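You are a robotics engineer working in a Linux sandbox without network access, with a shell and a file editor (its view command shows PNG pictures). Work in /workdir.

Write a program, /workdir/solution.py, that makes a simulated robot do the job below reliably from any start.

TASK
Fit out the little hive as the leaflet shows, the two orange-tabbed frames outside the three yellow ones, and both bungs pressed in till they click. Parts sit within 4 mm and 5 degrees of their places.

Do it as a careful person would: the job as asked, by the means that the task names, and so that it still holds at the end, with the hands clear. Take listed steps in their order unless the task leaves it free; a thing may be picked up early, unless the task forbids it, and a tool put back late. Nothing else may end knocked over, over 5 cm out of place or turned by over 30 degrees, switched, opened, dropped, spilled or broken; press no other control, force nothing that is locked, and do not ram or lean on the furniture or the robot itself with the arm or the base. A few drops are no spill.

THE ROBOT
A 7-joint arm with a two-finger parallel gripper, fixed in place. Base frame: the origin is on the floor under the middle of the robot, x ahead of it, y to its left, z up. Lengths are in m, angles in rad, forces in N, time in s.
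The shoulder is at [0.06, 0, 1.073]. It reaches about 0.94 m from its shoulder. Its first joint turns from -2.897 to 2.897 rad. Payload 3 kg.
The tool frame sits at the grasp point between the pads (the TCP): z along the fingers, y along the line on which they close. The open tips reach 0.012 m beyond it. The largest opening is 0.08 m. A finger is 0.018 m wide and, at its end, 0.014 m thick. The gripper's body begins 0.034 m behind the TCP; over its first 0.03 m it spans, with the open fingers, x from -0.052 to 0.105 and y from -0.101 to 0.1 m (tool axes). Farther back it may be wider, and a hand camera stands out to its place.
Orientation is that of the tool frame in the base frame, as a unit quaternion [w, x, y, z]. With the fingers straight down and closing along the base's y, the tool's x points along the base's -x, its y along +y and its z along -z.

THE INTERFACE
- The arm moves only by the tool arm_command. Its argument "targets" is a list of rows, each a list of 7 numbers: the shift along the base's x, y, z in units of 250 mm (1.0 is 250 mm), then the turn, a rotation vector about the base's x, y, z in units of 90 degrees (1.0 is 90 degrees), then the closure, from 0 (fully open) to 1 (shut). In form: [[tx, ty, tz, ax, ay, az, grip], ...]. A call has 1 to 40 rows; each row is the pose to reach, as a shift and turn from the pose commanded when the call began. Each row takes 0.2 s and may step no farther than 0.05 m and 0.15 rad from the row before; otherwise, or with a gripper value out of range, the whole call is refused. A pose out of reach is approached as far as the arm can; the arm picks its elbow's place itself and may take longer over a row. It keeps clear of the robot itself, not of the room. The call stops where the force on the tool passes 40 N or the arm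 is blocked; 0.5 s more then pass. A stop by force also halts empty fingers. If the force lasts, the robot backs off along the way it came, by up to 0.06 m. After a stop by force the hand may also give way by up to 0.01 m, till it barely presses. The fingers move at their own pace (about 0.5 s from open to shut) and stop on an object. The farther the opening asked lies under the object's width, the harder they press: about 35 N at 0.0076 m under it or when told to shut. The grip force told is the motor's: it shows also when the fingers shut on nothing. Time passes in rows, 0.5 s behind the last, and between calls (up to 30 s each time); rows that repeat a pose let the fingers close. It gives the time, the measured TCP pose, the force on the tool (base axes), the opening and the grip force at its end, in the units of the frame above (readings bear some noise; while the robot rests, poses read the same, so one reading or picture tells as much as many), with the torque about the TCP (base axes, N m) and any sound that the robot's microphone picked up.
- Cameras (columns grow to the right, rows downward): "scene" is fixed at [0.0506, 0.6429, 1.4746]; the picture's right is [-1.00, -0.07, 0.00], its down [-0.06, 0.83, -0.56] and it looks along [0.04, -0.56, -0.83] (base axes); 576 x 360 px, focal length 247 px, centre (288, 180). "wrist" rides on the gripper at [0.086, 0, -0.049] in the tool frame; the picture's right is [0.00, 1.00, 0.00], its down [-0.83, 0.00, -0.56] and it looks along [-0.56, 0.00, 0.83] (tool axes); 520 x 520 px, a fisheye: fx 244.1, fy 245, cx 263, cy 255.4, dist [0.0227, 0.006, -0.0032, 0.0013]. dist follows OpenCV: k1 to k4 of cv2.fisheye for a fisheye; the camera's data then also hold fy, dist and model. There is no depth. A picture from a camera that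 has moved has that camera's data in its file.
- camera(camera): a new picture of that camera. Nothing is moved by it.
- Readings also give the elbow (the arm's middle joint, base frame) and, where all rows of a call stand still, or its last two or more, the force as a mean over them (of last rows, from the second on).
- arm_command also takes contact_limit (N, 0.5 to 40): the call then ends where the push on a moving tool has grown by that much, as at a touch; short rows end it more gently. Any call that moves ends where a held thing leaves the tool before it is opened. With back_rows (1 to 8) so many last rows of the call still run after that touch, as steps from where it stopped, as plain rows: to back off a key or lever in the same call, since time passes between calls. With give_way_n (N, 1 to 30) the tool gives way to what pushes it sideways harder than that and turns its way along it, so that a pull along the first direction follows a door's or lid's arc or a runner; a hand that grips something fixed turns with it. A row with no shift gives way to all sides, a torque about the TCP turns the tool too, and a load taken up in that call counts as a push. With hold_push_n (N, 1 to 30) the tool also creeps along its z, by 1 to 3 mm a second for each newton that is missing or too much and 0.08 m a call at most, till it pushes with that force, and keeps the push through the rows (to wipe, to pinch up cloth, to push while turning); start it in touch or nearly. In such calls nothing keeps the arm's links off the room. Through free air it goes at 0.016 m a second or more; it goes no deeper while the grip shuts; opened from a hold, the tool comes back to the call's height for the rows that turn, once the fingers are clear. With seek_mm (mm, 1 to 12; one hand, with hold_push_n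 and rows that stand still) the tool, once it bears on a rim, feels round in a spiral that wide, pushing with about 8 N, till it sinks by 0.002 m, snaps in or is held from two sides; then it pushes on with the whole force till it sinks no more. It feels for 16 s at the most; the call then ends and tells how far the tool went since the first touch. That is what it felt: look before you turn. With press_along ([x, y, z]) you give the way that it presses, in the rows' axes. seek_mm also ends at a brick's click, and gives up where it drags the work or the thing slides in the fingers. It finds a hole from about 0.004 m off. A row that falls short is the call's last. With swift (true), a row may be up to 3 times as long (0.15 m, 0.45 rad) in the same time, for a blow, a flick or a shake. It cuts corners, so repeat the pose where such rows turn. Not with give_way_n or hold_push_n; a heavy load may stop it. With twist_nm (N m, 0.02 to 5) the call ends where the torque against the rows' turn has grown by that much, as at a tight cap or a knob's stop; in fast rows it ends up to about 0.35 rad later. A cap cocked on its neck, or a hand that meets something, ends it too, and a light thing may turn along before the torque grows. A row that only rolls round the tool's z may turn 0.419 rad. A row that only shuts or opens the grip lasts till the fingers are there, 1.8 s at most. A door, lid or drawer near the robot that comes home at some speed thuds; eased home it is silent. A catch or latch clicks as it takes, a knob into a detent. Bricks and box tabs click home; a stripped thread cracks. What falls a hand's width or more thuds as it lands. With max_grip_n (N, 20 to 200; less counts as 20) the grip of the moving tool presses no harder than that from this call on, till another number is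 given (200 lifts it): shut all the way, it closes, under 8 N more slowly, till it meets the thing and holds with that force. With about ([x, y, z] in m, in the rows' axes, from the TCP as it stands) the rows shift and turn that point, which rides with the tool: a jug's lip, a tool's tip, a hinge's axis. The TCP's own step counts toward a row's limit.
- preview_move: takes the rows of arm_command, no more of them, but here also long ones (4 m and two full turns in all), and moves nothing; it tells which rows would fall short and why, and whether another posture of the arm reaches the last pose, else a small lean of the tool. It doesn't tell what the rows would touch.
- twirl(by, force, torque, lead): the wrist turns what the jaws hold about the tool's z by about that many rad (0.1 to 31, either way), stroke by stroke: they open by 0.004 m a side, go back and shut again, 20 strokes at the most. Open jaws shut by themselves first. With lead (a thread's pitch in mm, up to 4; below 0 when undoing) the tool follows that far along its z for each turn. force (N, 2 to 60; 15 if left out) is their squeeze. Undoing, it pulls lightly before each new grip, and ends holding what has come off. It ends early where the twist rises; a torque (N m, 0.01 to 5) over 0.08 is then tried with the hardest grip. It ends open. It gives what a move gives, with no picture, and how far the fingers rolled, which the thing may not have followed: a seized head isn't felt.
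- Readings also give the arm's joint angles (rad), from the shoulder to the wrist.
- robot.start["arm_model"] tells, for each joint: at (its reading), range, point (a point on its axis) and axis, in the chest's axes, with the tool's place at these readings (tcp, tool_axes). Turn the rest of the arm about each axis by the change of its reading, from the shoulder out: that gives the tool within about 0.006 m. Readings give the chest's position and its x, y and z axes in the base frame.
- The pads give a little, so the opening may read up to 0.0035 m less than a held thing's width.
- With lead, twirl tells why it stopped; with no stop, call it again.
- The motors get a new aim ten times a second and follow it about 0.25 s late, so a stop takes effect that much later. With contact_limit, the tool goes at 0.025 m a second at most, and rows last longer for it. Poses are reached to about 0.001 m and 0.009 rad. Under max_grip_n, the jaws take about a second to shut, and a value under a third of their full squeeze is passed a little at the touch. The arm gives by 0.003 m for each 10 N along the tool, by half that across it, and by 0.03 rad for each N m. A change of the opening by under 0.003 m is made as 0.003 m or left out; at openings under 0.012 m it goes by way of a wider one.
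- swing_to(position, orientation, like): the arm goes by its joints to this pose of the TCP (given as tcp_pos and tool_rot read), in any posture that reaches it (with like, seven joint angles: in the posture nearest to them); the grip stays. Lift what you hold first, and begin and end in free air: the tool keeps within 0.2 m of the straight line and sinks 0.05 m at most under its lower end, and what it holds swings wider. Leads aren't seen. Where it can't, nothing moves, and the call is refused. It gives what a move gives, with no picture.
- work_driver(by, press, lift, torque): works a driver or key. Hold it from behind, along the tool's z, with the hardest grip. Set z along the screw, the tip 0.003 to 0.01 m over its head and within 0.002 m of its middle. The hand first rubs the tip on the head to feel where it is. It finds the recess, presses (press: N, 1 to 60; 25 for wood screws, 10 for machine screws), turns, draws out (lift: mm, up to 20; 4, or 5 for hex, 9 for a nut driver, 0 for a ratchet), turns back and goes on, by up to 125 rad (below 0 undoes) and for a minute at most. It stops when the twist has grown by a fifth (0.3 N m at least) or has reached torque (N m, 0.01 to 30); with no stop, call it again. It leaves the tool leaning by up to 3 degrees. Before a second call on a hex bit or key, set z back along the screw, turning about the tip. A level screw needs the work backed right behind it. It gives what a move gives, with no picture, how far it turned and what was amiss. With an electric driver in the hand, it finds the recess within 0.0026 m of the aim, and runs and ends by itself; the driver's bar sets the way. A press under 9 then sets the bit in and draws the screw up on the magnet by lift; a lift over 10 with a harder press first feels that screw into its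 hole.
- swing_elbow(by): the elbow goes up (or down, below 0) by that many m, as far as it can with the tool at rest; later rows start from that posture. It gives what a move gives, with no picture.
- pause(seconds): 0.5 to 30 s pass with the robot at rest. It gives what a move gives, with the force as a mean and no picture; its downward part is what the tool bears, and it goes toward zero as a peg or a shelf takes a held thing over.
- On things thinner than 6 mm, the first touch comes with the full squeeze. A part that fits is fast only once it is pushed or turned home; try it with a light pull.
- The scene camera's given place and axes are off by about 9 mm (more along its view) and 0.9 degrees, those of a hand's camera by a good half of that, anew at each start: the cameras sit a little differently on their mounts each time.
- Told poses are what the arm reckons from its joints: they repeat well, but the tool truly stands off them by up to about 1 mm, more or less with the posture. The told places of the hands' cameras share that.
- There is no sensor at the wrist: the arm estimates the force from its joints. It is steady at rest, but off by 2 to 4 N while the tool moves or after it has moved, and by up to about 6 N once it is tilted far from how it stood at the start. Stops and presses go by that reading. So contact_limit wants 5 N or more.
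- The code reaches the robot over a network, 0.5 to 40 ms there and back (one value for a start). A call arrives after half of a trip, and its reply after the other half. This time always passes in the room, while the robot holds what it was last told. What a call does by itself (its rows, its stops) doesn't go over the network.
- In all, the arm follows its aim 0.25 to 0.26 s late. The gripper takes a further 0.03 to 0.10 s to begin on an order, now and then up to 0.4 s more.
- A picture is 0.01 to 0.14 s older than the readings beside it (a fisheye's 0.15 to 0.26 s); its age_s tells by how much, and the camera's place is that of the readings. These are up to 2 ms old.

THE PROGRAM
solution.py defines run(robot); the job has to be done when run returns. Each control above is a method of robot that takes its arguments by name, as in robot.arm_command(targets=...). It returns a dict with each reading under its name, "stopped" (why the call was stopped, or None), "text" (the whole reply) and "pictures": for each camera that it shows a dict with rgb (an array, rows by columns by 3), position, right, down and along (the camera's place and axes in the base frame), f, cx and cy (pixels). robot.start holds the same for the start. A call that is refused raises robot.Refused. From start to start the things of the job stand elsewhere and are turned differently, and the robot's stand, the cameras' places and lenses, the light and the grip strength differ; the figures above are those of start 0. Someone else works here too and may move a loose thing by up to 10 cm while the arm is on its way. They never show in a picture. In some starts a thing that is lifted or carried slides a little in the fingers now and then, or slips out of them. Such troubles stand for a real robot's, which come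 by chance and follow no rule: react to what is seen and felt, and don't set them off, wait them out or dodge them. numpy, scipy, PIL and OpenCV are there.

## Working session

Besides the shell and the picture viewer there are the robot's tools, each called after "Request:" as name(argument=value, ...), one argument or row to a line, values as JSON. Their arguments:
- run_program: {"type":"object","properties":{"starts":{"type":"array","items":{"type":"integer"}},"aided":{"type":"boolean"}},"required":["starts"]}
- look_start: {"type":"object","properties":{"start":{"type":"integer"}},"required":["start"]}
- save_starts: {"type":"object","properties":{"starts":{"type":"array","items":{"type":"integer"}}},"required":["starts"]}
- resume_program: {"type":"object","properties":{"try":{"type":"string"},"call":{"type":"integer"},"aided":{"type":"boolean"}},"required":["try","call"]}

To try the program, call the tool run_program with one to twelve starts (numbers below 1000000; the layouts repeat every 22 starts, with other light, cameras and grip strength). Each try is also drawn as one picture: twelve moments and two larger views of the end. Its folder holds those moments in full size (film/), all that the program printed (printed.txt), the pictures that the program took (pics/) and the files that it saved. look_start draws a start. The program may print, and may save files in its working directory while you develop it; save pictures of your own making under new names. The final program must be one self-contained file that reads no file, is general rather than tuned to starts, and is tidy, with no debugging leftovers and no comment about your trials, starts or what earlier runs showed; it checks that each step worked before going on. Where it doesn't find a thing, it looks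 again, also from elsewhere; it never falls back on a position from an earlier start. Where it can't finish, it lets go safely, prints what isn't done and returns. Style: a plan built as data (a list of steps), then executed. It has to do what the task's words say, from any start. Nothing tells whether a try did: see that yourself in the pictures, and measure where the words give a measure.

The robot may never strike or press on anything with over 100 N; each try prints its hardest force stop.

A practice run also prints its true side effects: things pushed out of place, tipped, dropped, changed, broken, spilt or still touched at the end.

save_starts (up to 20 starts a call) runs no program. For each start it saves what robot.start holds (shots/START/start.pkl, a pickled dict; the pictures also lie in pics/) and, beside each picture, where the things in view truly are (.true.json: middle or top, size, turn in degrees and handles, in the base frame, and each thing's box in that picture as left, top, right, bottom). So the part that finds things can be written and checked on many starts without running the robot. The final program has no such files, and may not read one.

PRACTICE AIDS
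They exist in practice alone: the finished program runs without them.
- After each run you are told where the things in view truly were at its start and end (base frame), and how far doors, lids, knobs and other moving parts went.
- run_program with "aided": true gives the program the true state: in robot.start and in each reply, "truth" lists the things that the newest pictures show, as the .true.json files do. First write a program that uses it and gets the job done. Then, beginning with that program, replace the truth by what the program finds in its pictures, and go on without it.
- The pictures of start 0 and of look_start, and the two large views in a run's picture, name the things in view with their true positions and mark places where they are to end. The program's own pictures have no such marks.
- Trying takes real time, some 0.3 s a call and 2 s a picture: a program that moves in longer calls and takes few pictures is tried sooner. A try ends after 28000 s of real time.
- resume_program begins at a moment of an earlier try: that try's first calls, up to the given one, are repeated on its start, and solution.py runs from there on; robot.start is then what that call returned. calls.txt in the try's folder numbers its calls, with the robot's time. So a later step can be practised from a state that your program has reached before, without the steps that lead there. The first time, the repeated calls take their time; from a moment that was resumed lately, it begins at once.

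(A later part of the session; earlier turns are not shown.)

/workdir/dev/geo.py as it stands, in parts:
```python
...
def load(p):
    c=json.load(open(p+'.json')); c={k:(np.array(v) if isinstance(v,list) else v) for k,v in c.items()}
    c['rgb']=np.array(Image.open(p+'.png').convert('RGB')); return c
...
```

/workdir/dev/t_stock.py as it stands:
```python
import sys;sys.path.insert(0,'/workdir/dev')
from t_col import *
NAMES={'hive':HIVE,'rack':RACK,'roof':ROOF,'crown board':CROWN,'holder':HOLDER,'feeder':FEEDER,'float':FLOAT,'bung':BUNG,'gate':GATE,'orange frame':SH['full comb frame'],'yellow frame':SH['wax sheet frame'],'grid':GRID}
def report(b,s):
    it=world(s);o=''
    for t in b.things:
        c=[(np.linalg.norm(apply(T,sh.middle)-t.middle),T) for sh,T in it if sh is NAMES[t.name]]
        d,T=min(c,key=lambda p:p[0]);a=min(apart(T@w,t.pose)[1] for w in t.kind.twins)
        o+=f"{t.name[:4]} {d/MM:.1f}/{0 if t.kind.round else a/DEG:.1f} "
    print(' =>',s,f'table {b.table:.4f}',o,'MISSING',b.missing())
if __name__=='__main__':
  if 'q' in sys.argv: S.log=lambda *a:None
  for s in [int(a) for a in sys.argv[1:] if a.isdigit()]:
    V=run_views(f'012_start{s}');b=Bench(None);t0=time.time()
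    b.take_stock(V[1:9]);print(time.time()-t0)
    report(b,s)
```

```bash
cd /workdir; cat src/g_planner.py src/h_job.py src/i_plan.py
```

```text
# ---------------------------------------------------------------- choosing grips and spots

STEEPEST = 62 * DEG
WRIST_RADIUS = 85 * MM
RISES = np.array([0, 7, 16, 30, 50, 80, 120]) * MM
MARGINS = np.array([8, 5, 3, 1.8, 1]) * MM


@dataclass
class Way:
    """How a thing gets to a goal: the grip, the opening to take it with, and its pose when it is let go.

    drag: it stays on the table.  final: the goal is its seat.
    """
    grip: Grip
    opening: float
    goal: np.ndarray
    cost: float
    drag: bool = False
    final: bool = False


def lean_of(tool):
    return np.arccos(np.clip(-tool[2, 2], -1, 1))


def between(a, b, share):
    return shift(*(a[:3, 3] + share * (b - a)[:3, 3])) @ turn(*(share * rotvec(b @ inv(a)))) @ shift(*-a[:3, 3]) @ a


class Planner:
    """Works out, on the models alone, what the hand can do."""

    def __init__(self, bench):
        self.bench, self.reach = bench, bench.arm.reach

    def possible(self, pose, grips):
        """The grips on a thing in that pose that come from above and keep the hand off the table."""
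        return [grip for grip in grips if lean_of(pose @ grip.pose) < STEEPEST
                and self.bench.over_table(hand_parts(pose @ grip.pose, grip.width + 6 * MM)) > 0.8 * MM]

    def reachable(self, thing, pairs):
        """For each (pose, grip), whether the arm gets there, and straight up from there till all is clear."""
        level = self.bench.level(thing)
        tools = [raised(pose @ grip.pose, rise) for pose, grip in pairs
                 for rise in (0, max(level - apply(pose, thing.shape.corners)[:, 2].min(), 50 * MM))]
        if not tools:
            return []
        joints, reached = self.reach.solve(tools)
        wrists = self.reach.wrists(joints)
        for shape, pose in self.bench.others(thing):
            reached &= shape.distance(apply(inv(pose), wrists)) > WRIST_RADIUS
        return (reached & (wrists[:, 2] > self.bench.table + WRIST_RADIUS)).reshape(-1, 2).all(1)

    def opening(self, thing, pose, grip, margins=MARGINS):
        """The widest opening with which the hand gets straight down to the grip, or None."""
        path = [raised(pose @ grip.pose, rise) for rise in RISES]
        own = [(thing.shape, pose)]
        if any(self.bench.room([(PALM, tool)], thing) < 2 * MM or clearance([(PALM, tool)], own) < MM for tool in path):
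            return None
        for margin in margins:
            opening = min(grip.width + 2 * margin, 0.08)
            fingers = [finger for tool in path for finger in hand_parts(tool, opening)[1:]]
            if self.bench.room(fingers, thing) > margin / 3 - 0.9 * MM and clearance(fingers, own) > -0.1 * MM:
                return opening
        return None

    def best(self, thing, start, goals, grips, spare=0.25):
        """The best way from the start to one of the goals, each given as (pose, cost); None if there is none."""
        grips = self.possible(start, grips)
        grips = list(itertools.compress(grips, self.reachable(thing, [(start, grip) for grip in grips])))
        options = sorted(((grip.cost + cost + lean_of(start @ grip.pose) ** 2 + 3 * lean_of(goal @ grip.pose) ** 2, goal, grip)
                          for goal, cost in goals for grip in self.possible(goal, grips)), key=lambda option: option[0])
        best, openings = None, {}
        for first in range(0, len(options), 60):
            batch = options[first:first + 60]
            for cost, goal, grip in itertools.compress(batch, self.reachable(thing, [option[1:] for option in batch])):
                if best and best.cost < cost + spare:
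                    return best
                if grip not in openings:
                    openings[grip] = self.opening(thing, start, grip)
                if openings[grip] and self.opening(thing, goal, grip, MARGINS[-1:]):
                    spin = np.ptp(self.reach.solve([start @ grip.pose, goal @ grip.pose])[0][:, 6])
                    cost += 0.03 * spin + 0.04 * (2 * MARGINS[0] + grip.width - openings[grip]) / MM
                    if not best or cost < best.cost:
                        best = Way(grip, openings[grip], goal, cost)
        return best

    def usable(self, thing, poses, grips, most=None):
        """The grips with which the hand can hold the thing in one of these poses."""
        pairs = [(pose, grip) for pose in poses for grip in self.possible(pose, grips)]
        found = []
        for pose, grip in itertools.compress(pairs, self.reachable(thing, pairs)):
            if grip not in found and self.opening(thing, pose, grip, MARGINS[-1:]):
                found.append(grip)
                if len(found) == most:
                    break
        return found

    def seats(self, step, base):
        """The poses in which the step's part may be let go, each with a cost."""
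        return [(raised(base @ step.seat @ turn(x=step.slant) @ twin, fall), fall / 0.02)
                for twin in KINDS[step.part].twins for fall in np.arange(step.fall, -MM, -2.5 * MM)]

    def upright(self, step, grips):
        """The grips with which the step's part can be put in without the hand leaning too far."""
        return [grip for grip in grips if grip.square and lean_of(step.seat @ grip.pose) < step.lean]

    def next_move(self, thing, step):
        """The way to the thing's seat, or else to a spot from which it can be taken anew."""
        seats = self.seats(step, self.bench.named(step.base)[0].pose)
        square = [grip for grip in thing.kind.grips if grip.square]
        way = self.best(thing, thing.pose, seats, self.upright(step, square))
        if way:
            way.final = True
            return way
        now = self.usable(thing, [thing.pose], thing.kind.grips)
        then = self.usable(thing, [seat for seat, _ in seats], self.upright(step, square))
        for _ in range(2):
            way = self.halfway(thing, now, then) if now and then else None
            if way:
                return way
            rests = [raised(rest, self.bench.table) for rest in thing.kind.rests]
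            then = [grip for rest in rests if self.possible(rest, then) for grip in self.possible(rest, square)
                    if grip not in now]
        return None

    def halfway(self, thing, now, then):
        """The way to a free spot where the thing is put with one of the first grips and taken with one of the second."""
        ways = []
        for rest in thing.kind.rests:
            rest = raised(rest, self.bench.table)
            put, take = self.possible(rest, now), self.possible(rest, then)
            for cost, spot in self.spots(thing, rest) if put and take else ():
                free = [grip for grip in self.likeliest(spot, take) if self.bench.room([(PALM, spot @ grip.pose)], thing) > 8 * MM]
                onward = free and self.best(thing, spot, [(spot, 0)], free)
                way = onward and self.to_spot(thing, spot, self.likeliest(spot, put))
                if way:
                    way.cost += cost + onward.cost
                    ways.append(way)
                    if len(ways) % 8 == 0:
                        break
        return min(ways, key=lambda way: way.cost, default=None)

    def likeliest(self, pose, grips):
        return sorted(grips, key=lambda grip: grip.cost + lean_of(pose @ grip.pose) ** 2)[:16]

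    def to_spot(self, thing, spot, grips):
        """The way to a spot on the table.  Big things are dragged there if nothing is in their path."""
        if thing.shape.radius > 0.12:
            path = [between(thing.pose, spot, share) for share in np.linspace(0, 1, 9)]
            whole = self.bench.whole(thing)
            least = min(self.bench.room([(thing.shape, thing.pose)], *whole) - MM, 4 * MM)
            if self.bench.room([(thing.shape, pose) for pose in path], *whole) > least:
                planner = self.supposing({part: raised(part.pose, -1) for part in whole if part is not thing})
                way = planner.best(thing, thing.pose, [(spot, 0)], grips)
                if way and all(self.bench.room([(PALM, pose @ way.grip.pose)], *whole) > 2 * MM for pose in path):
                    way.drag = True
                    return way
            return None
        return self.best(thing, thing.pose, [(spot, 0)], [grip for grip in grips if grip.square])

    def spots(self, thing, rest, most=2500):
        """Poses in this rest with room around them, each with a cost: the freest and nearest first."""
        bench, big = self.bench, thing.shape.radius > 0.12
        others = bench.others(*bench.whole(thing))
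        grid = np.stack(np.meshgrid(*[np.arange(low, high, 0.02) for low, high in WORK_AREA.T], [0.0]), -1).reshape(-1, 3)
        grid = grid[self.reach.radius(grid) > 0.42]
        taken = cKDTree(np.vstack([apply(pose, shape.face)[::3, :2] for shape, pose in others]))
        free, way = taken.query(grid[:, :2])[0], np.linalg.norm((grid - thing.middle)[:, :2], axis=1)
        far = np.maximum(self.reach.radius(grid) - 0.7, 0)
        costs = 5 * way + 3 * far if big else way + 3 * far - 6 * np.minimum(free, 0.15)
        yaws = np.array([0, 15, -15, 30, -30, 50, -50, 70, -70, 90, -90] if big else range(-180, 180, 30)) * DEG
        order = [(cost + abs(yaw) * (0.6 if big else 0.03), k, yaw)
                 for k, cost in enumerate(costs) if free[k] > 0.045 and (way[k] < 0.25 or not big) for yaw in yaws]
        for cost, k, yaw in sorted(order):
            spot = shift(*grid[k]) @ turn(z=heading(thing.pose) + yaw) @ rest
            if bench.on_ground(thing.shape, spot, 10 * MM) and clearance([(thing.shape, spot)], others) > 10 * MM:
                yield cost, spot
                most -= 1
                if not most:
                    return

    def supposing(self, poses):
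        """A planner for the bench with some things at other poses."""
        bench = copy.copy(self.bench)
        bench.things = [Thing(thing.name, poses[thing]) if thing in poses else thing for thing in bench.things]
        return Planner(bench)

    def hinders(self, hive, step, todo):
        """Whether the hive, at that pose, has the step's seat out of reach or is in the way of taking its part."""
        bench = self.bench
        poses = {thing: hive @ inv(bench.hive.pose) @ thing.pose for thing in bench.whole(bench.hive)}
        for earlier in todo[:todo.index(step) + 1]:
            thing = next((thing for thing in bench.named(earlier.part) if thing not in poses), None)
            base = next((poses[base] for base in bench.named(earlier.base) if base in poses), None)
            if thing is None or base is None:
                return False
            if earlier is not step:
                poses[thing] = base @ earlier.seat
        planner, grips = self.supposing(poses), thing.kind.grips
        sources = [thing.pose] + [raised(rest, bench.table) for rest in thing.kind.rests]
        brought = [grip for pose in sources for grip in self.possible(pose, self.upright(step, grips))]
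        if not planner.usable(thing, [seat for seat, _ in self.seats(step, base)], list(dict.fromkeys(brought)), 1):
            return True
        without = self.supposing({key: raised(pose, -1) for key, pose in poses.items()})
        return not planner.usable(thing, [thing.pose], grips, 1) and bool(without.usable(thing, [thing.pose], grips, 1))

    def hive_move(self, urgent, todo):
        """If the hive hinders an urgent step, the least move that cures it: best for all steps still to do."""
        hive = self.bench.hive
        hindered = [step for step in urgent if self.hinders(hive.pose, step, todo)]
        if not hindered:
            return None
        ways = []
        for _, spot in self.spots(hive, raised(hive.kind.rests[0], self.bench.table)):
            way = self.to_spot(hive, spot, hive.kind.grips)
            if way and not any(self.hinders(spot, step, todo) for step in dict.fromkeys(hindered + urgent)):
                ways.append((sum(self.hinders(spot, step, todo) for step in todo), way))
                if ways[-1][0] == 0 or len(ways) == 12:
                    break
        return min(ways, key=lambda pair: pair[0], default=(0, None))[1]


# ---------------------------------------------------------------- doing a step

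ATTEMPTS = 9
# Shifts in the seat's frame (mm) that are tried in turn while a part meets something on its way in.
NUDGES = [(0, 0), (0, 0), (0, 1.2), (0, -1.2), (1.2, 0), (-1.2, 0), (1.5, 1.5), (-1.5, -1.5), (1.5, -1.5), (-1.5, 1.5)]


class Job:
    """Takes, carries and fits the parts, and checks each of these."""

    def __init__(self, robot):
        self.arm = Arm(robot)
        self.bench = Bench(self.arm)
        self.planner = Planner(self.bench)
        self.way = self.origin = None

    def do(self, todo):
        """Carry out the first of the steps still to do."""
        step = todo[0]
        log("==", step.words, self.arm.reply["time_s"]) #DEV
        for _ in range(ATTEMPTS):
            thing, way = self.choose(todo)
            log("  way", thing.name, way.final, way.drag, lean_of(thing.pose @ way.grip.pose) / DEG, way.opening / MM, way.goal[:3, 3] / MM) #DEV
            try:
                self.take(thing, way)
                if way.final:
                    self.put_in(thing, way, step)
                    self.check(thing, step)
                    return
                if way.drag:
                    self.drag(thing, way.goal)
                else:
                    self.put_down(thing, way.goal)
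                self.locate(thing)
            except Trouble as trouble:
                print(f"{step.words}: {trouble}")
                log("  TROUBLE", trouble) #DEV
                self.let_go()
                self.locate(thing)
        raise Trouble(f"no success in {ATTEMPTS} attempts")

    def choose(self, todo):
        """The next thing to move, and how.  The hive can only be moved until it is covered."""
        step, bench = todo[0], self.bench
        if not any(crown.fitted for crown in bench.named("crown board")):
            way = self.planner.hive_move(todo if step.part == "crown board" else [step], todo)
            if way:
                return bench.hive, way
        loose = [thing for thing in bench.named(step.part) if not thing.fitted]
        ways = [(thing, way) for thing in loose for way in [self.planner.next_move(thing, step)] if way]
        if not ways:
            raise Trouble(f"there is no way to bring the {step.part} to its place" if loose else f"no {step.part} was found")
        return min(ways, key=lambda pair: (not pair[1].final, pair[1].cost))

    def locate(self, thing):
        if not self.bench.confirm(thing, [self.bench.look_at(thing)]):
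            self.bench.find_again(thing)

    def take(self, thing, way):
        arm, bench, grip = self.arm, self.bench, way.grip
        arm.asked, planned = way.opening, thing.pose
        bench.go_to(bench.above(raised(thing.pose @ grip.pose, 50 * MM)))
        if not bench.confirm(thing, [bench.look()]) or apart(planned, thing.pose)[0] > 8 * MM:
            raise Trouble(f"the {thing.name} is not where it was")
        tool = thing.pose @ grip.pose
        arm.settle(raised(tool, arm.tool[2, 3] - tool[2, 3]))
        if arm.lower(tool, 25 * MM) > 3 * MM:
            raise Trouble(f"the hand met something on its way to the {thing.name}")
        arm.set_opening(0.0)
        log("   grip", arm.opening / MM, arm.reply["grip_force"], off(tool, arm.tool)) #DEV
        if not -4.5 * MM < arm.opening - grip.width < 3 * MM:
            arm.set_opening(way.opening)
            raise Trouble(f"the fingers missed the {thing.name}")
        bench.held, bench.in_hand = thing, inv(grip.pose)
        self.way, self.origin = way, thing.pose

    def carry_over(self, goal):
        """Bring the held thing straight above the goal, and look at it there."""
        self.bench.go_to(self.bench.above(raised(goal @ inv(self.bench.in_hand), 20 * MM)))
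        self.must_hold()
        return self.bench.look()

    def must_hold(self):
        if self.arm.opening < self.way.grip.width - 5.5 * MM:
            raise Trouble(f"the {self.bench.held.name} slipped out of the fingers")

    def sink(self, goal, gently, beyond):
        """Lower the held thing to the goal, and a little beyond if it isn't borne there.  Returns the height left."""
        arm, tool = self.arm, goal @ inv(self.bench.in_hand)
        arm.settle(raised(tool, arm.tool[2, 3] - tool[2, 3]))
        left = arm.lower(raised(tool, -beyond), gently + beyond) - beyond
        self.must_hold()
        return left

    def release(self):
        """Open as far as there is room, and rise."""
        arm, bench, thing = self.arm, self.bench, self.bench.held
        grip = Grip(inv(bench.in_hand), self.way.grip.width, 0)
        bench.moved(thing, arm.tool @ bench.in_hand)
        bench.held = None
        arm.set_opening(self.planner.opening(thing, thing.pose, grip, MARGINS[1:]) or grip.width + 2.5 * MM)
        arm.move(raised(arm.tool, 25 * MM), 0.01)
        self.rise()

    def rise(self):
        self.arm.move(self.bench.above(self.arm.tool), rest=2)

    def put_down(self, thing, goal):
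        self.carry_over(goal)
        left = self.sink(goal, 15 * MM, 1.0 * MM)
        log("   put down", left / MM) #DEV
        if left > 6 * MM:
            raise Trouble(f"something is in the way of the {thing.name}")
        self.release()
        self.bench.moved(thing, goal)

    def drag(self, thing, goal):
        arm, start = self.arm, self.arm.tool
        tool = goal @ inv(thing.pose) @ start
        distance, angle = apart(start, tool)
        count = int(max(distance / (4.5 * MM), angle / (1.5 * DEG))) + 1
        path = [between(thing.pose, goal, share) @ inv(thing.pose) @ start for share in np.arange(1, count + 1) / count]
        arm.run(path + [tool] * 2, contact_limit=22.0)
        log("   dragged", off(tool, arm.tool), arm.reply["force"], arm.opening / MM) #DEV
        self.bench.in_hand = inv(start) @ thing.pose
        self.release()

    def put_in(self, thing, way, step):
        bench = self.bench
        base = bench.named(step.base)[0]
        seat = inv(base.pose) @ way.goal
        fall = (seat - step.seat)[2, 3]
        if step.blind:
            self.sight(base, bench.look_at(base, bench.above(way.goal @ inv(bench.in_hand))))
        for nudge in NUDGES:
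            view = self.carry_over(base.pose @ seat)
            if not step.blind and not self.sight(base, view):
                continue
            goal = base.pose @ at(*nudge, 0) @ seat
            if bench.room(hand_parts(goal @ inv(bench.in_hand), way.grip.width - 2 * MM), thing) < -2.5 * MM:
                raise Trouble(f"the {thing.name} has shifted too far in the fingers")
            left = self.sink(goal, step.entry - fall + 4 * MM, 0.0 if fall > MM else 2 * MM)
            log("   left", nudge, left / MM, self.arm.reply["force"]) #DEV
            if step.press and left < 9 * MM:
                self.arm.press(25.0)
                left = (self.arm.tool @ bench.in_hand - goal)[2, 3]
                log("   pressed", left / MM) #DEV
            if left < 3 * MM:
                return self.release()
        raise Trouble(f"the {thing.name} does not go in")

    def sight(self, base, view):
        """Correct the pose of what takes the part.  False if it had to be looked for."""
        if self.bench.confirm(base, [view], 3 * MM):
            return True
        self.bench.find_again(self.bench.hive)
        return False

    def check(self, thing, step):
        """See that the part sits in its place."""
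        bench = self.bench
        base = bench.named(step.base)[0]
        twin = min(thing.kind.twins, key=lambda twin: apart(base.pose @ step.seat @ twin, thing.pose)[1])
        thing.pose = base.pose @ step.seat @ twin
        view = bench.look_at(thing, upright=True) if step.fall else bench.look()
        if not step.blind:
            bench.confirm(base, [view], 2 * MM)
        seat = base.pose @ step.seat @ twin
        spread = np.array([1.5 * DEG, 1.5 * DEG, 1.5 * DEG * (not thing.kind.round), 1.5 * MM, 1.5 * MM, 3 * MM])
        thing.pose, share = fit(thing.shape, seat, [view], seat @ shift(*thing.shape.middle), spread, bench.screens(thing))
        log("   check", share, off(seat, thing.pose)) #DEV
        if share < 0.35 or not thing.kind.same(thing.pose, seat, 3.5 * MM, 4.5 * DEG):
            raise Trouble(f"the {thing.name} does not sit in its place")
        thing.pose = seat @ inv(twin) if thing.kind.round else seat
        thing.fitted = True

    def let_go(self):
        """Put back what the hand still holds, and rise."""
        arm, bench = self.arm, self.bench
        if bench.held and arm.opening > self.way.grip.width - 5.5 * MM:
            try:
                if not self.way.drag:
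                    self.carry_over(self.origin)
                    self.sink(self.origin, 0.1, 1.0 * MM)
            except Trouble as trouble:
                print(trouble)
            self.release()
        elif bench.held:
            bench.held.pose = arm.tool @ bench.in_hand
            bench.held = None
        self.rise()

    def stand_clear(self):
        self.let_go()
        self.arm.asked = 0.08
        self.arm.move(raised(self.arm.tool, 50 * MM))


# ---------------------------------------------------------------- the job

@dataclass(eq=False)
class Step:
    """One part and its seat in the frame of the thing that takes it.

    entry: how high above its seat the part is free.  blind: the part hides its seat from the camera.
    lean: how far the hand may lean.  slant: how the part leans on its way in.
    fall: how far it may slide home by itself.  press: it has to click.
    """
    words: str
    part: str
    base: str
    seat: np.ndarray
    entry: float
    blind: bool = False
    lean: float = 21 * DEG
    slant: float = 0.0
    fall: float = 0.0
    press: bool = False


PLAN = [
    Step("orange frame in slot 1", "orange frame", "hive", at(-93, 0, 24), 84 * MM),
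    Step("orange frame in slot 5", "orange frame", "hive", at(23, 0, 24), 84 * MM),
    Step("yellow frame in slot 2", "yellow frame", "hive", at(-64, 0, 24), 84 * MM),
    Step("yellow frame in slot 3", "yellow frame", "hive", at(-35, 0, 24), 84 * MM),
    Step("yellow frame in slot 4", "yellow frame", "hive", at(-6, 0, 24), 84 * MM),
    Step("grid beside the frames", "grid", "hive", at(47.5, 0, 18), 90 * MM),
    Step("feeder behind the grid", "feeder", "hive", at(83, 0, 67), 41 * MM),
    Step("float in the feeder", "float", "feeder", at(0, 0, 3), 38 * MM),
    Step("gate in front of the entrance", "gate", "hive", at(0, -70.3, 14), 39 * MM,
         lean=56 * DEG, slant=2.5 * DEG, fall=20 * MM),
    Step("crown board on the hive", "crown board", "hive", at(0, 0, 122), 12 * MM, blind=True),
    Step("first bung pressed in", "bung", "crown board", at(-70, 0, 1), 10 * MM, press=True),
    Step("second bung pressed in", "bung", "crown board", at(70, 0, 1), 10 * MM, press=True),
    Step("roof on top", "roof", "hive", at(0, 0, 109), 46 * MM, blind=True),
]


def run(robot):
    job = Job(robot)
    todo = list(PLAN)
    try:
        job.bench.survey()
        while todo:
            job.do(todo)
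            todo.pop(0)
    except (Trouble, robot.Refused) as trouble:
        print(f"Stopped: {trouble}.  Not done: {'; '.join(step.words for step in todo)}.")
    job.stand_clear()
    if not todo:
        print("The hive is fitted out.")
```

View /workdir/start0/pics/000_scene.png

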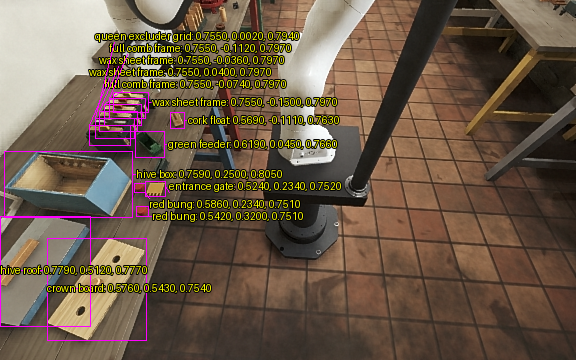

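```bash
cd /workdir; cat dev/lib.py dev/build.py dev/t_route.py dev/t_plan.py; ls runs/014_start4; cat runs/014_start4/printed.txt | head -30; cut -c1-170 runs/014_start4/log.txt | head -120
```

```text
import sys,glob,json,os,time
import numpy as np,cv2
from PIL import Image
os.chdir('/workdir')
src=''.join(open(f).read() for f in sorted(glob.glob('src/*.py')))
import types
S=types.ModuleType('S'); sys.modules['S']=S; open('/tmp/S.py','w').write(src); exec(compile(src,'/tmp/S.py','exec'),S.__dict__)
globals().update({k:v for k,v in S.__dict__.items() if not k.startswith('__')})
def pic(p):
    c=json.load(open(p+'.json')); c['rgb']=np.array(Image.open(p+'.png').convert('RGB')); return c
_c=pic('start0/pics/000_wrist'); 
def _told(c):
    T=shift(*c['position']); T[:3,:3]=Rotation.from_matrix(np.array([c['right'],c['down'],c['along']]).T).as_matrix(); return T
def tool_of(r):
    q=r['tool_rot']; T=shift(*r['tcp_pos']); T[:3,:3]=Rotation.from_quat([*q[1:],q[0]]).as_matrix(); return T
def run_views(run,mount=np.zeros(6),opening=0.08):
    import pickle
    d=glob.glob(f'runs/{run}')+glob.glob(f'runs/{run}_*'); d=d[0]; s=int(d.split('start')[1])
    fs=sorted(glob.glob(d+'/pics/*wrist.png')); cs=[pic(f[:-4]) for f in fs]
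    st=pickle.load(open(f'shots/{s if os.path.exists(f"shots/{s}") else s%22}/start.pkl','rb'))
    M=inv(_told(st['pictures']['wrist']))@tool_of(st)
    return [View(c,_told(c)@M,opening,mount) for c in cs]
def truth(s):
    th={}
    for c in ('scene','wrist'):
        for t in json.load(open(f'shots/{s}/pics/000_{c}.true.json'))['things']: th[(t['name'],tuple(t['centre']))]=t
    return list(th.values())
def true_pose(t,shape):
    R=turn(z=t['yaw']*DEG)
    if t['tilt'] and 'gate' in t['name']: R=R@turn(x=t['tilt']*DEG)
    return shift(*t['centre'])@R@shift(*-shape.middle)
def overlay(view,items,n=640,pad=1.15,gain=1.4,others=(),dots=True,centre=None,radius=None):
    sh,T=items[0]; c=apply(T,sh.middle if centre is None else np.array(centre)*MM); rad=(sh.radius if radius is None else radius*MM)*pad
    d=unit(c-view.eye); u=unit(np.cross(d,[0,0,1.]) if abs(d[2])<0.97 else np.cross(d,view.pose[:3,1])); v=np.cross(d,u)
    a=(np.arange(n)+.5)/n*2*rad-rad
    P=c+a[None,:,None]*u+a[:,None,None]*v
    m=view.pixels(P).astype(np.float32); im=cv2.remap(view.rgb,m[...,0],m[...,1],cv2.INTER_CUBIC)
    im=np.clip(255*(im/255.)**(1/gain),0,255).astype(np.uint8)
    L=np.linalg.norm(c-view.eye)
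    for sh,T in items:
        if not dots: break
        i=visible_edges(sh,T,view,others); p=apply(T,sh.edge[i])-view.eye; p=p*(L/(p@d))[:,None]
        for x,y in zip((p@u+rad)/2/rad*n-.5,(p@v+rad)/2/rad*n-.5):
            if abs(x)<3000 and abs(y)<3000: cv2.circle(im,(int(x*16),int(y*16)),20,(255,0,0),-1,cv2.LINE_AA,4)
    return im
def save(rows,f='dev/m.png'):
    rs=[]
    for r in rows:
        if not len(r): continue
        h=max(i.shape[0] for i in r); rs.append(np.hstack([np.pad(i,((0,h-i.shape[0]),(0,4),(0,0))) for i in r]))
    w=max(r.shape[1] for r in rs)
    Image.fromarray(np.vstack([np.pad(r,((0,4),(0,w-r.shape[1]),(0,0))) for r in rs])).save(f)
def grid(ims,cols): save([ims[i:i+cols] for i in range(0,len(ims),cols)])

def refine_model(shape,T,V,sym=(0,1),others=(),show=True,free=(2,3,4),widths=(3,2,1.5,1,1),minw=6):
    """solve for a shift of each axis-aligned plane (mm)"""
    E=[Edges(shape,T,v,others,6) for v in V]; E=[e for e in E if len(e.index)>3]
    keys={}
    def key(p,n):
        a=int(np.abs(n).argmax())
        if abs(n[a])<0.999:
            if shape.smooth.any() and abs(n[2])<0.01: return ('r',round(float(np.hypot(p[0] if abs(p[0])<.04 else abs(p[0])-.07,p[1]))*1000),1),1
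            return ('s',round(float(p@n)*1000,1),round(abs(n[2]),1)),1
        c=round(p[a]*1000,2); s=int(np.sign(n[a]))
        if a in sym and c<0: return ('xyz'[a],-c,-s),1
        return ('xyz'[a],c,s),1
    rows=[]
    for e in E:
        r=[]
        for k,i in enumerate(e.index):
            p=shape.edge[i];n1,n2=shape.one[i],shape.two[i];g=e.rate[k]@T[:3,:3]
            if shape.smooth[i]: r.append([(keys.setdefault(key(p,unit(n1+n2)+[0.01,0.05,0])[0],len(keys)),g@unit(n1+n2))]);continue
            A=np.linalg.pinv(np.array([n1,n2]))
            r.append([(keys.setdefault(key(p,n)[0],len(keys)),g@A[:,j]) for j,n in enumerate((n1,n2))])
        rows.append(r)
    Js=[]
    for e,r in zip(E,rows):
        J=np.zeros((len(r),len(keys)))
        for k,x in enumerate(r):
            for j,g in x: J[k,j]+=g*0.0015
        Js.append(np.c_[J,(e.jacobian(T)*[.02,.02,.02,.002,.002,.002])[:,list(free)]])
    a=settle(E,Js,np.zeros(Js[0].shape[1]),widths)
    W=sum((J**2).T@e.match(J@a,1)[1] for e,J in zip(E,Js))
    if show:
        print(' | '.join(f"{k[0]}{k[1]:g}{'+' if k[2]>0 else '-'} -> {k[1]+(k[2] if k[0] in 'xyz' else 1)*a[j]*1.5:.1f} ({W[j]:.0f})" for k,j in sorted(keys.items()) if W[j]>minw))
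        print('pose',np.round(a[len(keys):]*np.array([1.146,1.146,1.146,2,2,2])[list(free)],2))
    return a
import glob,sys
src=''.join(open(f).read() for f in sorted(glob.glob('/workdir/src/*.py')))
if 'final' in sys.argv: src=''.join(l for l in src.splitlines(True) if not l.rstrip().endswith('#DEV'))
for a in sys.argv[1:]:
    if a.endswith('.py'): src+='\n\n'+open(a).read()
open('/workdir/solution.py','w').write(src.rstrip()+'\n')
compile(src,'solution.py','exec');print(len(src.splitlines()),'lines')
import sys;sys.path.insert(0,'/workdir/dev')
from t_plan import *
from plan_lay import draw
ims=[]
for s in eval(sys.argv[1]):
    b=bench(s);P=Planner(b);o=f'{s:2d} ';t0=time.time()
    for n,st in enumerate(PLAN):
        t1=time.time();todo=PLAN[n:]
        w=P.hive_move(todo if st.part=='crown board' else todo[:1],todo) if n<10 else None
        if w: d,a=apart(b.hive.pose,w.goal);o+=f'HIVE@{n} {d/MM:.0f}mm {a/DEG:.0f}deg ({time.time()-t1:.0f}s) ';b.moved(b.hive,w.goal)
        for k in range(4):
            c=[(P.next_move(t,st),t) for t in b.named(st.part) if not t.fitted][:1]
            w,th=c[0]
            if not w: o+=f'**{st.part} STUCK** ';break
            tag=f'{lean_of(th.pose@w.grip.pose)/DEG:.0f}>{lean_of(w.goal@w.grip.pose)/DEG:.0f}'
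            if w.final:
                if k or st.part=='gate' or tag!='0>0': o+=f'{st.part[:2]}{tag}'+(f' fall{(w.goal[2,3]-.754)/MM:.0f} ' if st.part=='gate' else ' ')
                if st.part=='gate' and 'draw' in sys.argv: ims.append(draw(b.others()+hand_parts(th.pose@w.grip.pose,.03),str(s)))
                break
            o+=f'{st.part[:2].upper()}[{tag} {apart(th.pose,w.goal)[0]/MM:.0f}] ';th.pose=w.goal
        th.pose=b.named(st.base)[0].pose@st.seat;th.fitted=True
    print(o,f'{time.time()-t0:.0f}s',flush=True)
if ims: grid(ims,4)
import sys;sys.path.insert(0,'/workdir/dev')
from t_stock import *
class FakeArm:
    def __init__(s,st): s.reach=Reach(st)
def bench(s):
    st=pickle.load(open(f'shots/{s}/start.pkl','rb'));b=Bench(FakeArm(st))
    for sh,T in world(s):
        n=[k for k,v in NAMES.items() if v is sh][0]
        T=T.copy()
        if sh is HIVE or abs(apply(T,sh.corners)[:,2].min()-0.74)<0.002: T[2,3]+=0.74-apply(T,sh.corners)[:,2].min()
        b.things.append(Thing(n,T))
    b.ground=ConvexHull(np.vstack([apply(p,sh.corners)[:,:2] for sh,p in b.others()])).equations
    return b
if __name__=='__main__':
  for s in eval(sys.argv[1]):
    b=bench(s);P=Planner(b);o=f'{s:2d} ';t0=time.time()
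    for st in PLAN:
        base=b.named(st.base)[0];seat=base.pose@st.seat
        th=[t for t in b.named(st.part) if not t.fitted][0]
        goals=[(raised(seat@turn(x=st.slant)@w,f),f/0.02) for w in th.kind.twins for f in np.arange(0,st.fall+MM,4*MM)]
        G=[g for g in th.kind.grips if g.square]
        w=P.best(th,th.pose,goals,G)
        if w: o+=f'{st.part[:2]}{lean_of(w.goal@w.grip.pose)/DEG:.0f}/{(w.opening-w.grip.width)/2/MM:.0f} '
        else:
            a=P.best(th,th.pose,[(th.pose,0)],th.kind.grips); c=any(P.best(th,g,[(g,0)],G) for g,_ in goals)
            o+=f"{st.part[:2].upper()}[{'%.0f'%(lean_of(th.pose@a.grip.pose)/DEG) if a else 'NOPICK'}{',r%.0f'%(np.arcsin(abs((th.pose@a.grip.pose)[2,1]))/DEG) if a and not a.grip.square else ''}{'' if c else ' NOSEAT'}] "
        th.pose=seat;th.fitted=True
    print(o,f'{time.time()-t0:.0f}s',flush=True)
calls.txt
film
film.png
log.txt
pics
printed.txt
solution.py
gate in front of the entrance: the gate does not sit in its place
gate in front of the entrance: the gate is not where it was
gate in front of the entrance: the gate is not where it was
gate in front of the entrance: the gate is not where it was
gate in front of the entrance: the gate is not where it was
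gate in front of the entrance: the gate is not where it was
gate in front of the entrance: the gate is not where it was
gate in front of the entrance: the gate is not where it was
Stopped: no success in 9 attempts.  Not done: gate in front of the entrance; crown board on the hive; first bung pressed in; second bung pressed in; roof on top.
hive [0.55, 0.51, 0.17, 0.16, 0.08]
crown board [0.83, 0.83, 0.31, 0.19, 0.18]
roof [0.71, 0.7, 0.33, 0.31, 0.2]
orange frame [0.34, 0.3, 0.22, 0.21, 0.18, 0.18, 0.15]
yellow frame [0.44, 0.42, 0.35, 0.21, 0.17, 0.16, 0.16, 0.11, 0.1]
grid [0.48, 0.37, 0.28, 0.27, 0.22]
feeder [0.51, 0.5, 0.5, 0.28, 0.24]
float [0.58, 0.58, 0.3, 0.13, 0.08]
bung [0.63, 0.63]
holder [0.56, 0.24, 0.23, 0.21, 0.17]
gate [0.7, 0.36, 0.26, 0.24, 0.23]
== orange frame in slot 1 35.2
  way orange frame True False 0.0 46.0 [778.68, 98.91, 763.97]
   confirm orange frame 0.66 0.82 [-1.4, 1.5, 0.0, 0.0, 0.0, 0.2]
   grip 29.8 26.9 [0.1, 0.2, 0.2, 0.2, 0.0, -0.2]
   in hand [0.44, 0.44] [-1.0, 0.2, 1.8, -0.5, -2.7, -0.2]
   confirm hive 0.74 0.86 [0.2, 0.5, 0.0, 0.0, 0.0, -0.1]
   left (0, 0) 0.79 [-5.1, 0.4, 6.2]
   confirm hive 0.68 0.93 [-0.1, 0.1, 0.0, 0.0, 0.0, -0.1]
   check 0.85 [-2.7, -0.3, -0.5, 0.3, 2.7, 0.8]
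== orange frame in slot 5 92.8
  way orange frame True False 0.0 46.0 [662.62, 103.45, 763.97]
   confirm orange frame 0.59 0.77 [0.3, -0.5, 0.0, 0.0, 0.0, 0.0]
   grip 29.8 27.4 [-0.2, -0.1, -0.3, 0.4, 0.2, 0.1]
   in hand [0.46, 0.44] [0.8, -0.2, 1.0, -0.4, -0.6, 0.0]
   confirm hive 0.67 0.82 [0.1, -0.3, 0.0, 0.0, 0.0, 0.0]
   stop: stopped in row 6: the force on the tool changed by as much as was asked; the commanded pose now lies on the row's line, as far along as the tool got [] [-0.6, 0.
   left (0, 0) 1.71 [-0.6, 0.8, 2.6]
   confirm hive 0.59 0.79 [-0.2, 0.3, 0.0, 0.0, 0.0, 0.1]
   check 0.47 [0.5, -1.9, 0.9, -1.3, 0.1, -0.6]
== yellow frame in slot 2 144.1
  way yellow frame True False 0.0 46.0 [749.66, 99.53, 763.97]
   confirm yellow frame 0.51 0.75 [-0.5, 1.0, 0.0, 0.0, 0.0, 1.4]
   grip 29.4 26.2 [-0.1, -0.4, -0.1, -0.1, 0.1, 0.1]
   in hand [0.53, 0.5] [-0.1, 0.2, 1.8, -0.7, -2.8, 0.1]
   confirm hive 0.73 0.82 [-0.0, 0.1, 0.0, 0.0, 0.0, -0.0]
   stop: stopped in row 6: the force on the tool changed by as much as was asked; the commanded pose now lies on the row's line, as far along as the tool got [] [-4.0, 0.
   left (0, 0) 0.35 [-4.0, 0.8, 2.7]
   confirm hive 0.69 0.78 [0.0, 0.0, 0.0, 0.0, 0.0, 0.0]
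   check 0.74 [-2.0, -0.2, 0.2, 0.1, 1.6, 0.3]
== yellow frame in slot 3 183.0
  way yellow frame True False 0.0 46.0 [720.68, 100.7, 763.97]
   confirm yellow frame 0.55 0.64 [0.1, -0.4, 0.0, 0.0, 0.0, 0.0]
   grip 29.4 27.1 [-0.4, 0.3, 0.3, 0.2, 0.3, 0.0]
   in hand [0.53, 0.53] [-0.0, -0.2, 1.7, -1.0, -2.7, -0.6]
   confirm hive 0.73 0.83 [-0.2, -0.3, 0.0, 0.0, 0.0, -0.1]
   stop: stopped in row 5: the force on the tool changed by as much as was asked; the commanded pose now lies on the row's line, as far along as the tool got [] [-2.2, 0.
   left (0, 0) 0.82 [-2.2, 0.8, 4.2]
   confirm hive 0.72 0.79 [0.3, 0.5, 0.0, 0.0, 0.0, 0.0]
   check 0.69 [-2.0, -1.0, 1.1, -0.9, 1.3, -0.7]
== yellow frame in slot 4 234.3
  way yellow frame True False 0.0 46.0 [691.64, 101.74, 763.97]
   confirm yellow frame 0.65 0.67 [-0.3, 1.6, 0.0, 0.0, 0.0, 0.4]
   grip 29.4 27.3 [0.5, -0.1, 0.1, -0.2, -0.1, -0.2]
   in hand [0.55, 0.55] [-0.2, -0.6, 0.9, -0.2, -0.3, 0.2]
   confirm hive 0.69 0.8 [0.1, -0.4, 0.0, 0.0, 0.0, 0.0]
   left (0, 0) 0.73 [-2.4, 0.6, 7.2]
   confirm hive 0.68 0.84 [-0.2, 0.5, 0.0, 0.0, 0.0, -0.0]
   check 0.68 [-1.5, -0.7, 1.0, -0.7, 0.8, 0.1]
== grid beside the frames 285.6
  way grid True False 0.0 46.0 [638.26, 104.04, 757.97]
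   confirm grid 0.55 0.79 [-0.2, -2.4, 0.0, 0.0, 0.0, 0.3]
   grip 29.6 26.9 [-0.0, 0.3, 0.1, 0.2, 0.0, -0.1]
   in hand [0.62, 0.63] [-0.2, 0.5, 1.8, -1.0, -0.7, -1.0]
   confirm hive 0.63 0.77 [0.2, -0.4, 0.0, 0.0, 0.0, -0.1]
   stop: stopped in row 8: the force on the tool changed by as much as was asked; the commanded pose now lies on the row's line, as far along as the tool got [] [-1.0, -0
   left (0, 0) 0.64 [-1.0, -0.3, 3.4]
   confirm hive 0.63 0.79 [-0.3, 0.3, 0.0, 0.0, 0.0, -0.0]
   check 0.7 [-0.9, -0.9, 0.4, -0.3, 1.1, -0.6]
== feeder behind the grid 337.6
  way feeder True False 0.0 40.0 [602.86, 105.95, 806.97]
   confirm feeder 0.69 0.94 [-0.2, -0.0, 0.0, 0.0, 0.0, -0.1]
   grip 23.4 27.3 [0.4, 0.0, -0.3, 0.0, 0.0, 0.1]
   in hand [0.71, 0.71] [0.3, -0.1, 1.2, 0.0, -0.1, -0.2]
   confirm hive 0.69 0.95 [0.4, -0.9, 0.0, 0.0, 0.0, 0.1]
   stop: stopped in row 24: the force on the tool changed by as much as was asked; the commanded pose now lies on the row's line, as far along as the tool got [] [-2.3, 0
   left (0, 0) -0.12 [-2.3, 0.9, 4.0]
   confirm hive 0.61 0.89 [1.6, 0.3, 0.0, 0.0, 0.0, -0.1]
   check 0.66 [-0.1, 0.3, 0.3, -0.3, 0.2, 0.1]
== float in the feeder 374.0
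  way float True False 15.0 28.0 [600.92, 106.6, 809.97]
   confirm float 0.6 0.82 [0.4, 0.2, 0.0, 0.0, 0.0, 0.1]
   grip 11.0 27.1 [0.4, 0.1, 0.1, -0.4, 0.1, -0.0]
   in hand [0.69, 0.69] [-2.3, 1.0, 0.9, -0.3, 1.9, -0.1]
   confirm feeder 0.51 0.77 [-0.3, 0.2, 0.0, 0.0, 0.0, 0.2]
   stop: stopped in row 22: the force on the tool changed by as much as was asked; the commanded pose now lies on the row's line, as far along as the tool got [] [-0.6, 0
   left (0, 0) 1.95 [-0.6, 0.8, 3.4]
   confirm feeder 0.55 0.82 [-0.7, 0.4, 0.0, 0.0, 0.0, -0.1]
   check 0.68 [-0.3, -0.1, -0.1, -0.2, 0.9, 0.1]
== gate in front of the entrance 419.6
  way gate False False 15.0 67.0 [490.87, 312.93, 743.5]
   confirm gate 0.72 0.95 [-0.4, 0.0, 0.6, 0.0, -0.1, -0.0]
   grip 50.6 27.0 [-0.1, 0.3, 0.6, -0.4, 0.2, -0.2]
   in hand [0.75, 0.77] [-2.1, 0.4, 0.0, 1.0, -0.6, 0.2]
   put down -0.9
   confirm gate 0.72 0.94 [0.6, -0.5, 1.0, 0.0, 0.1, 0.1]
  way gate True False 56.0 31.0 [687.16, 172.88, 771.47]
   confirm gate 0.72 0.93 [0.7, -0.0, 0.0, 0.0, 0.4, 0.2]
   grip 15.7 26.7 [0.0, -0.4, 0.2, -0.3, -0.2, -0.1]
   in hand [0.73, 0.72] [-0.7, 0.2, -0.2, 0.9, 0.7, -0.5]
   confirm hive 0.65 0.88 [0.2, 0.7, 0.0, 0.0, 0.0, 0.0]
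   stop: stopped in row 7: the force on the tool changed by as much as was asked; the commanded pose now lies on the row's line, as far along as the tool got [] [-1.7, -0
   left (0, 0) 98.74 [-1.7, -0.3, 3.2]
   in hand [0.74, 0.74] [-0.4, 0.3, 0.2, -0.0, 1.0, 0.3]
   confirm hive 0.67 0.89 [0.2, -0.3, 0.0, 0.0, 0.0, -0.0]
   left (0, 0) 0.03 [-1.1, 2.2, 1.1]
   confirm hive 0.67 0.8 [-1.1, 0.3, 0.0, 0.0, 0.0, -0.1]
   check 0.58 [0.4, -0.3, -3.2, 1.0, 1.1, 0.2]
  TROUBLE the gate does not sit in its place
   confirm gate 0.55 0.85 [0.2, -0.1, 0.0, -0.0, 0.0, 0.0]
  way gate True False 6.14 31.0 [688.03, 172.17, 753.97]
   confirm gate 0.0 0.0 [0.0, 0.0, 0.0, 0.0, -0.0, -0.0]
  TROUBLE the gate is not where it was
   confirm gate 0.57 0.84 [0.2, -0.1, 0.0, 0.0, -0.0, -0.3]
  way gate True False 6.14 31.0 [688.03, 172.17, 753.97]
   confirm gate 0.0 0.0 [0.0, 0.0, 0.0, 0.0, -0.0, -0.0]
  TROUBLE the gate is not where it was
   confirm gate 0.57 0.87 [-0.2, 0.1, -0.0, -0.0, 0.0, 0.2]
  way gate True False 6.14 31.0 [688.03, 172.17, 753.97]
   confirm gate 0.0 0.0 [0.0, 0.0, 0.0, 0.0, 0.0, 0.0]
```

```bash
cd /workdir; ls runs/006_start4/pics | head -60; cat shots/4/pics/000_wrist.true.json | python3 -c "
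import json,sys
d=json.load(sys.stdin)
for k,v in d.items():
    if k!='things': print(k,v)
for t in d['things']: print(t)
" | cut -c1-400; cat dev/t_col.py; cat dev/t_stock.py
```

```text
000_scene.json
000_scene.png
000_wrist.json
000_wrist.png
002_wrist.json
002_wrist.png
005_wrist.json
005_wrist.png
007_wrist.json
007_wrist.png
010_wrist.json
010_wrist.png
012_wrist.json
012_wrist.png
015_wrist.json
015_wrist.png
017_wrist.json
017_wrist.png
020_wrist.json
020_wrist.png
022_wrist.json
022_wrist.png
025_wrist.json
025_wrist.png
027_wrist.json
027_wrist.png
031_wrist.json
031_wrist.png
034_wrist.json
034_wrist.png
036_wrist.json
036_wrist.png
038_wrist.json
038_wrist.png
040_wrist.json
040_wrist.png
044_wrist.json
044_wrist.png
047_wrist.json
047_wrist.png
049_wrist.json
049_wrist.png
053_wrist.json
053_wrist.png
055_wrist.json
055_wrist.png
059_wrist.json
059_wrist.png
061_wrist.json
061_wrist.png
067_wrist.json
067_wrist.png
070_wrist.json
070_wrist.png
073_wrist.json
073_wrist.png
075_wrist.json
075_wrist.png
077_wrist.json
077_wrist.png
time_s 0.0
{'name': 'hive box', 'centre': [0.686, 0.118, 0.805], 'size': [0.248, 0.172, 0.131], 'yaw': 177.0, 'tilt': 0, 'foot_top_z': [0.74, 0.871], 'box': [138, 196, 264, 353]}
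{'name': 'full comb frame', 'centre': [0.705, -0.124, 0.797], 'size': [0.02, 0.116, 0.094], 'yaw': -90.0, 'tilt': 0, 'foot_top_z': [0.75, 0.844], 'box': [82, 250, 114, 312]}
{'name': 'wax sheet frame', 'centre': [0.705, -0.01, 0.797], 'size': [0.02, 0.116, 0.094], 'yaw': -90.0, 'tilt': 0, 'foot_top_z': [0.75, 0.844], 'box': [132, 265, 159, 316]}
{'name': 'wax sheet frame', 'centre': [0.705, -0.086, 0.797], 'size': [0.02, 0.116, 0.094], 'yaw': -90.0, 'tilt': 0, 'foot_top_z': [0.75, 0.844], 'box': [97, 250, 137, 314]}
{'name': 'wax sheet frame', 'centre': [0.705, -0.2, 0.797], 'size': [0.02, 0.116, 0.094], 'yaw': -90.0, 'tilt': 0, 'foot_top_z': [0.75, 0.844], 'box': [56, 250, 87, 309]}
{'name': 'full comb frame', 'centre': [0.705, -0.162, 0.797], 'size': [0.02, 0.116, 0.094], 'yaw': -90.0, 'tilt': 0, 'foot_top_z': [0.75, 0.844], 'box': [68, 250, 100, 311]}
{'name': 'queen excluder grid', 'centre': [0.705, -0.048, 0.794], 'size': [0.012, 0.116, 0.1], 'yaw': -90.0, 'tilt': 0, 'foot_top_z': [0.744, 0.844], 'box': [115, 247, 143, 315]}
{'name': 'green feeder', 'centre': [0.553, -0.052, 0.766], 'size': [0.044, 0.116, 0.052], 'yaw': 117.0, 'tilt': 0, 'foot_top_z': [0.74, 0.792], 'box': [85, 164, 150, 238]}
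{'name': 'cork float', 'centre': [0.549, -0.153, 0.763], 'size': [0.034, 0.084, 0.046], 'yaw': 121.0, 'tilt': 0, 'foot_top_z': [0.74, 0.786], 'box': [62, 176, 104, 225]}
{'name': 'entrance gate', 'centre': [0.502, 0.275, 0.752], 'size': [0.051, 0.024, 0.066], 'yaw': 12.0, 'tilt': 90, 'foot_top_z': [0.74, 0.764], 'box': [286, 145, 332, 185]}
{'name': 'crown board', 'centre': [0.512, 0.481, 0.754], 'size': [0.234, 0.126, 0.029], 'yaw': -94.0, 'tilt': 0, 'foot_top_z': [0.74, 0.769], 'box': [345, 129, 477, 221]}
{'name': 'hive roof', 'centre': [0.713, 0.544, 0.777], 'size': [0.27, 0.168, 0.074], 'yaw': -76.0, 'tilt': 0, 'foot_top_z': [0.74, 0.814], 'box': [358, 222, 473, 317]}
{'name': 'red bung', 'centre': [0.656, 0.273, 0.751], 'size': [0.03, 0.03, 0.023], 'yaw': 111.0, 'tilt': 0, 'foot_top_z': [0.74, 0.763], 'box': [292, 239, 309, 258]}
{'name': 'red bung', 'centre': [0.595, 0.285, 0.751], 'size': [0.03, 0.03, 0.023], 'yaw': 163.0, 'tilt': 0, 'foot_top_z': [0.74, 0.763], 'box': [300, 208, 320, 228]}
import sys;sys.path.insert(0,'/workdir/dev')
from lib import *
import pickle
M=pickle.load(open('dev/mounts.pkl','rb'))
SH={'hive box':HIVE,'full comb frame':frame_shape('orange'),'wax sheet frame':frame_shape('yellow'),'queen excluder grid':GRID,'green feeder':FEEDER,'cork float':FLOAT,'entrance gate':GATE,'crown board':CROWN,'hive roof':ROOF,'red bung':BUNG}
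def world(s):
    tr=truth(s);it=[(SH[t['name']],true_pose(t,SH[t['name']])) for t in tr]
    g=[t for t in tr if 'grid' in t['name']][0]['centre']
    return it+[(RACK,shift(g[0],g[1]-0.057,0.74)),(HOLDER,shift(g[0]-0.2084,g[1]+0.145,0.74))]
if __name__=='__main__':
  D={}
  for run,(m,H) in M.items():
    s=int(run.split('start')[1]);V=run_views(run,m)[:10];it=world(s);tabs=[]
    g=it[-2][1][:3,3]
    X=np.array([(g[0]+x,g[1]+y,0.74) for x in np.arange(-.27,.12,.01) for y in np.arange(-.2,.7,.01)])
    for v in V:
        p=X[v.shows(X,it)];c=v.sample(v.pixels(p)[None])[0];tabs.append(c)
    ref=np.median(np.vstack(tabs),0);print(s,ref.round(),[int(np.median(t[:,1])) for t in tabs])
    for v,t in zip(V,tabs):
        D.setdefault('table',[]).append(t/ref)
        for k,(sh,T) in enumerate(it):
            eye=apply(inv(T),v.eye);si=unit(eye-sh.face);ok=(si*sh.normal).sum(1)>0.4
            ok[ok]=~sh.hides(eye,sh.face[ok]+0.5*MM*si[ok]);ok[ok]=v.shows(apply(T,sh.face[ok]),it[:k]+it[k+1:])
            if not ok.any(): continue
            c=v.sample(v.pixels(apply(T,sh.face[ok]))[None])[0]/ref
            for n in set(sh.face_colour[ok]):
                top=(sh.normal[ok]@T[2,:3]>0.7)
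                for nm,mk in (('T',top),('s',~top)):
                    D.setdefault(n+('F' if sh is FLOAT else 'H' if sh is HIVE else '')+'.'+nm,[]).append(c[(sh.face_colour[ok]==n)&mk])
  for n,c in sorted(D.items()):
    c=np.log(np.vstack(c)+0.05)-np.log(1.05)
    if len(c)<30: continue
    f=np.c_[c[:,0]-c[:,1],c[:,2]-c[:,1],c[:,1]]
    print(f'{n:10s}',len(c),*[np.percentile(f[:,i],[10,50,90]).round(2) for i in range(3)])
import sys;sys.path.insert(0,'/workdir/dev')
from t_col import *
NAMES={'hive':HIVE,'rack':RACK,'roof':ROOF,'crown board':CROWN,'holder':HOLDER,'feeder':FEEDER,'float':FLOAT,'bung':BUNG,'gate':GATE,'orange frame':SH['full comb frame'],'yellow frame':SH['wax sheet frame'],'grid':GRID}
def report(b,s):
    it=world(s);o=''
    for t in b.things:
        c=[(np.linalg.norm(apply(T,sh.middle)-t.middle),T) for sh,T in it if sh is NAMES[t.name]]
        d,T=min(c,key=lambda p:p[0]);a=min(apart(T@w,t.pose)[1] for w in t.kind.twins)
        o+=f"{t.name[:4]} {d/MM:.1f}/{0 if t.kind.round else a/DEG:.1f} "
    print(' =>',s,f'table {b.table:.4f}',o,'MISSING',b.missing())
if __name__=='__main__':
  if 'q' in sys.argv: S.log=lambda *a:None
  for s in [int(a) for a in sys.argv[1:] if a.isdigit()]:
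    V=run_views(f'012_start{s}');b=Bench(None);t0=time.time()
    b.take_stock(V[1:9]);print(time.time()-t0)
    report(b,s)
```

```bash
cd /workdir; cat runs/014_start4/calls.txt | cut -c1-120 | sed -n 1,75p; grep -n "" runs/014_start4/calls.txt | sed -n 195,225p | cut -c1-140
```

```text
1 3.7 s arm_command
2 3.7 s camera
3 6.3 s arm_command
4 6.3 s camera
5 13.2 s arm_command
6 13.2 s camera
7 16.5 s arm_command
8 16.5 s camera
9 20.9 s arm_command
10 20.9 s camera
11 24.8 s arm_command
12 24.8 s camera
13 27.7 s arm_command
14 27.7 s camera
15 32.9 s arm_command
16 32.9 s camera
17 35.2 s arm_command
18 35.2 s camera
19 60.0 s arm_command
20 60.0 s camera
21 61.0 s arm_command
22 63.1 s arm_command
23 66.2 s arm_command
24 67.8 s arm_command
25 73.1 s arm_command
26 73.1 s camera
27 74.3 s arm_command
28 75.2 s arm_command
29 76.1 s arm_command
30 78.4 s arm_command
31 86.9 s arm_command
32 88.4 s arm_command
33 90.4 s arm_command
34 91.7 s arm_command
35 92.8 s arm_command
36 92.8 s camera
37 101.7 s arm_command
38 103.6 s arm_command
39 103.6 s camera
40 104.6 s arm_command
41 105.5 s arm_command
42 106.4 s arm_command
43 108.5 s arm_command
44 111.6 s arm_command
45 113.1 s arm_command
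46 121.6 s arm_command
47 124.8 s arm_command
48 124.8 s camera
49 125.8 s arm_command
50 126.7 s arm_command
51 127.6 s arm_command
52 129.9 s arm_command
53 138.4 s arm_command
54 140.4 s arm_command
55 141.7 s arm_command
56 143.0 s arm_command
57 144.1 s arm_command
58 144.1 s camera
59 148.5 s arm_command
60 148.5 s camera
61 149.5 s arm_command
62 150.4 s arm_command
63 151.3 s arm_command
64 153.4 s arm_command
65 156.5 s arm_command
66 158.0 s arm_command
67 163.2 s arm_command
68 163.2 s camera
69 164.4 s arm_command
70 165.3 s arm_command
71 166.2 s arm_command
72 168.5 s arm_command
73 177.0 s arm_command
74 179.1 s arm_command
75 180.6 s arm_command
195:195 447.7 s arm_command
196:196 454.4 s arm_command
197:197 456.5 s arm_command
198:198 457.8 s arm_command
199:199 459.1 s arm_command
200:200 461.0 s arm_command
201:201 463.7 s arm_command
202:202 463.7 s camera
203:203 473.3 s arm_command
204:204 474.6 s arm_command
205:205 474.6 s camera
206:206 475.6 s arm_command
207:207 476.5 s arm_command
208:208 477.4 s arm_command
209:209 483.5 s arm_command
210:210 486.6 s arm_command
211:211 488.1 s arm_command
212:212 496.7 s arm_command
213:213 499.8 s arm_command
214:214 499.8 s camera
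215:215 500.8 s arm_command
216:216 501.7 s arm_command
217:217 502.6 s arm_command
218:218 504.6 s arm_command
219:219 506.1 s arm_command
220:220 506.1 s camera
221:221 507.1 s arm_command
222:222 508.0 s arm_command
223:223 508.9 s arm_command
224:224 513.6 s arm_command
225:225 516.9 s arm_command
```

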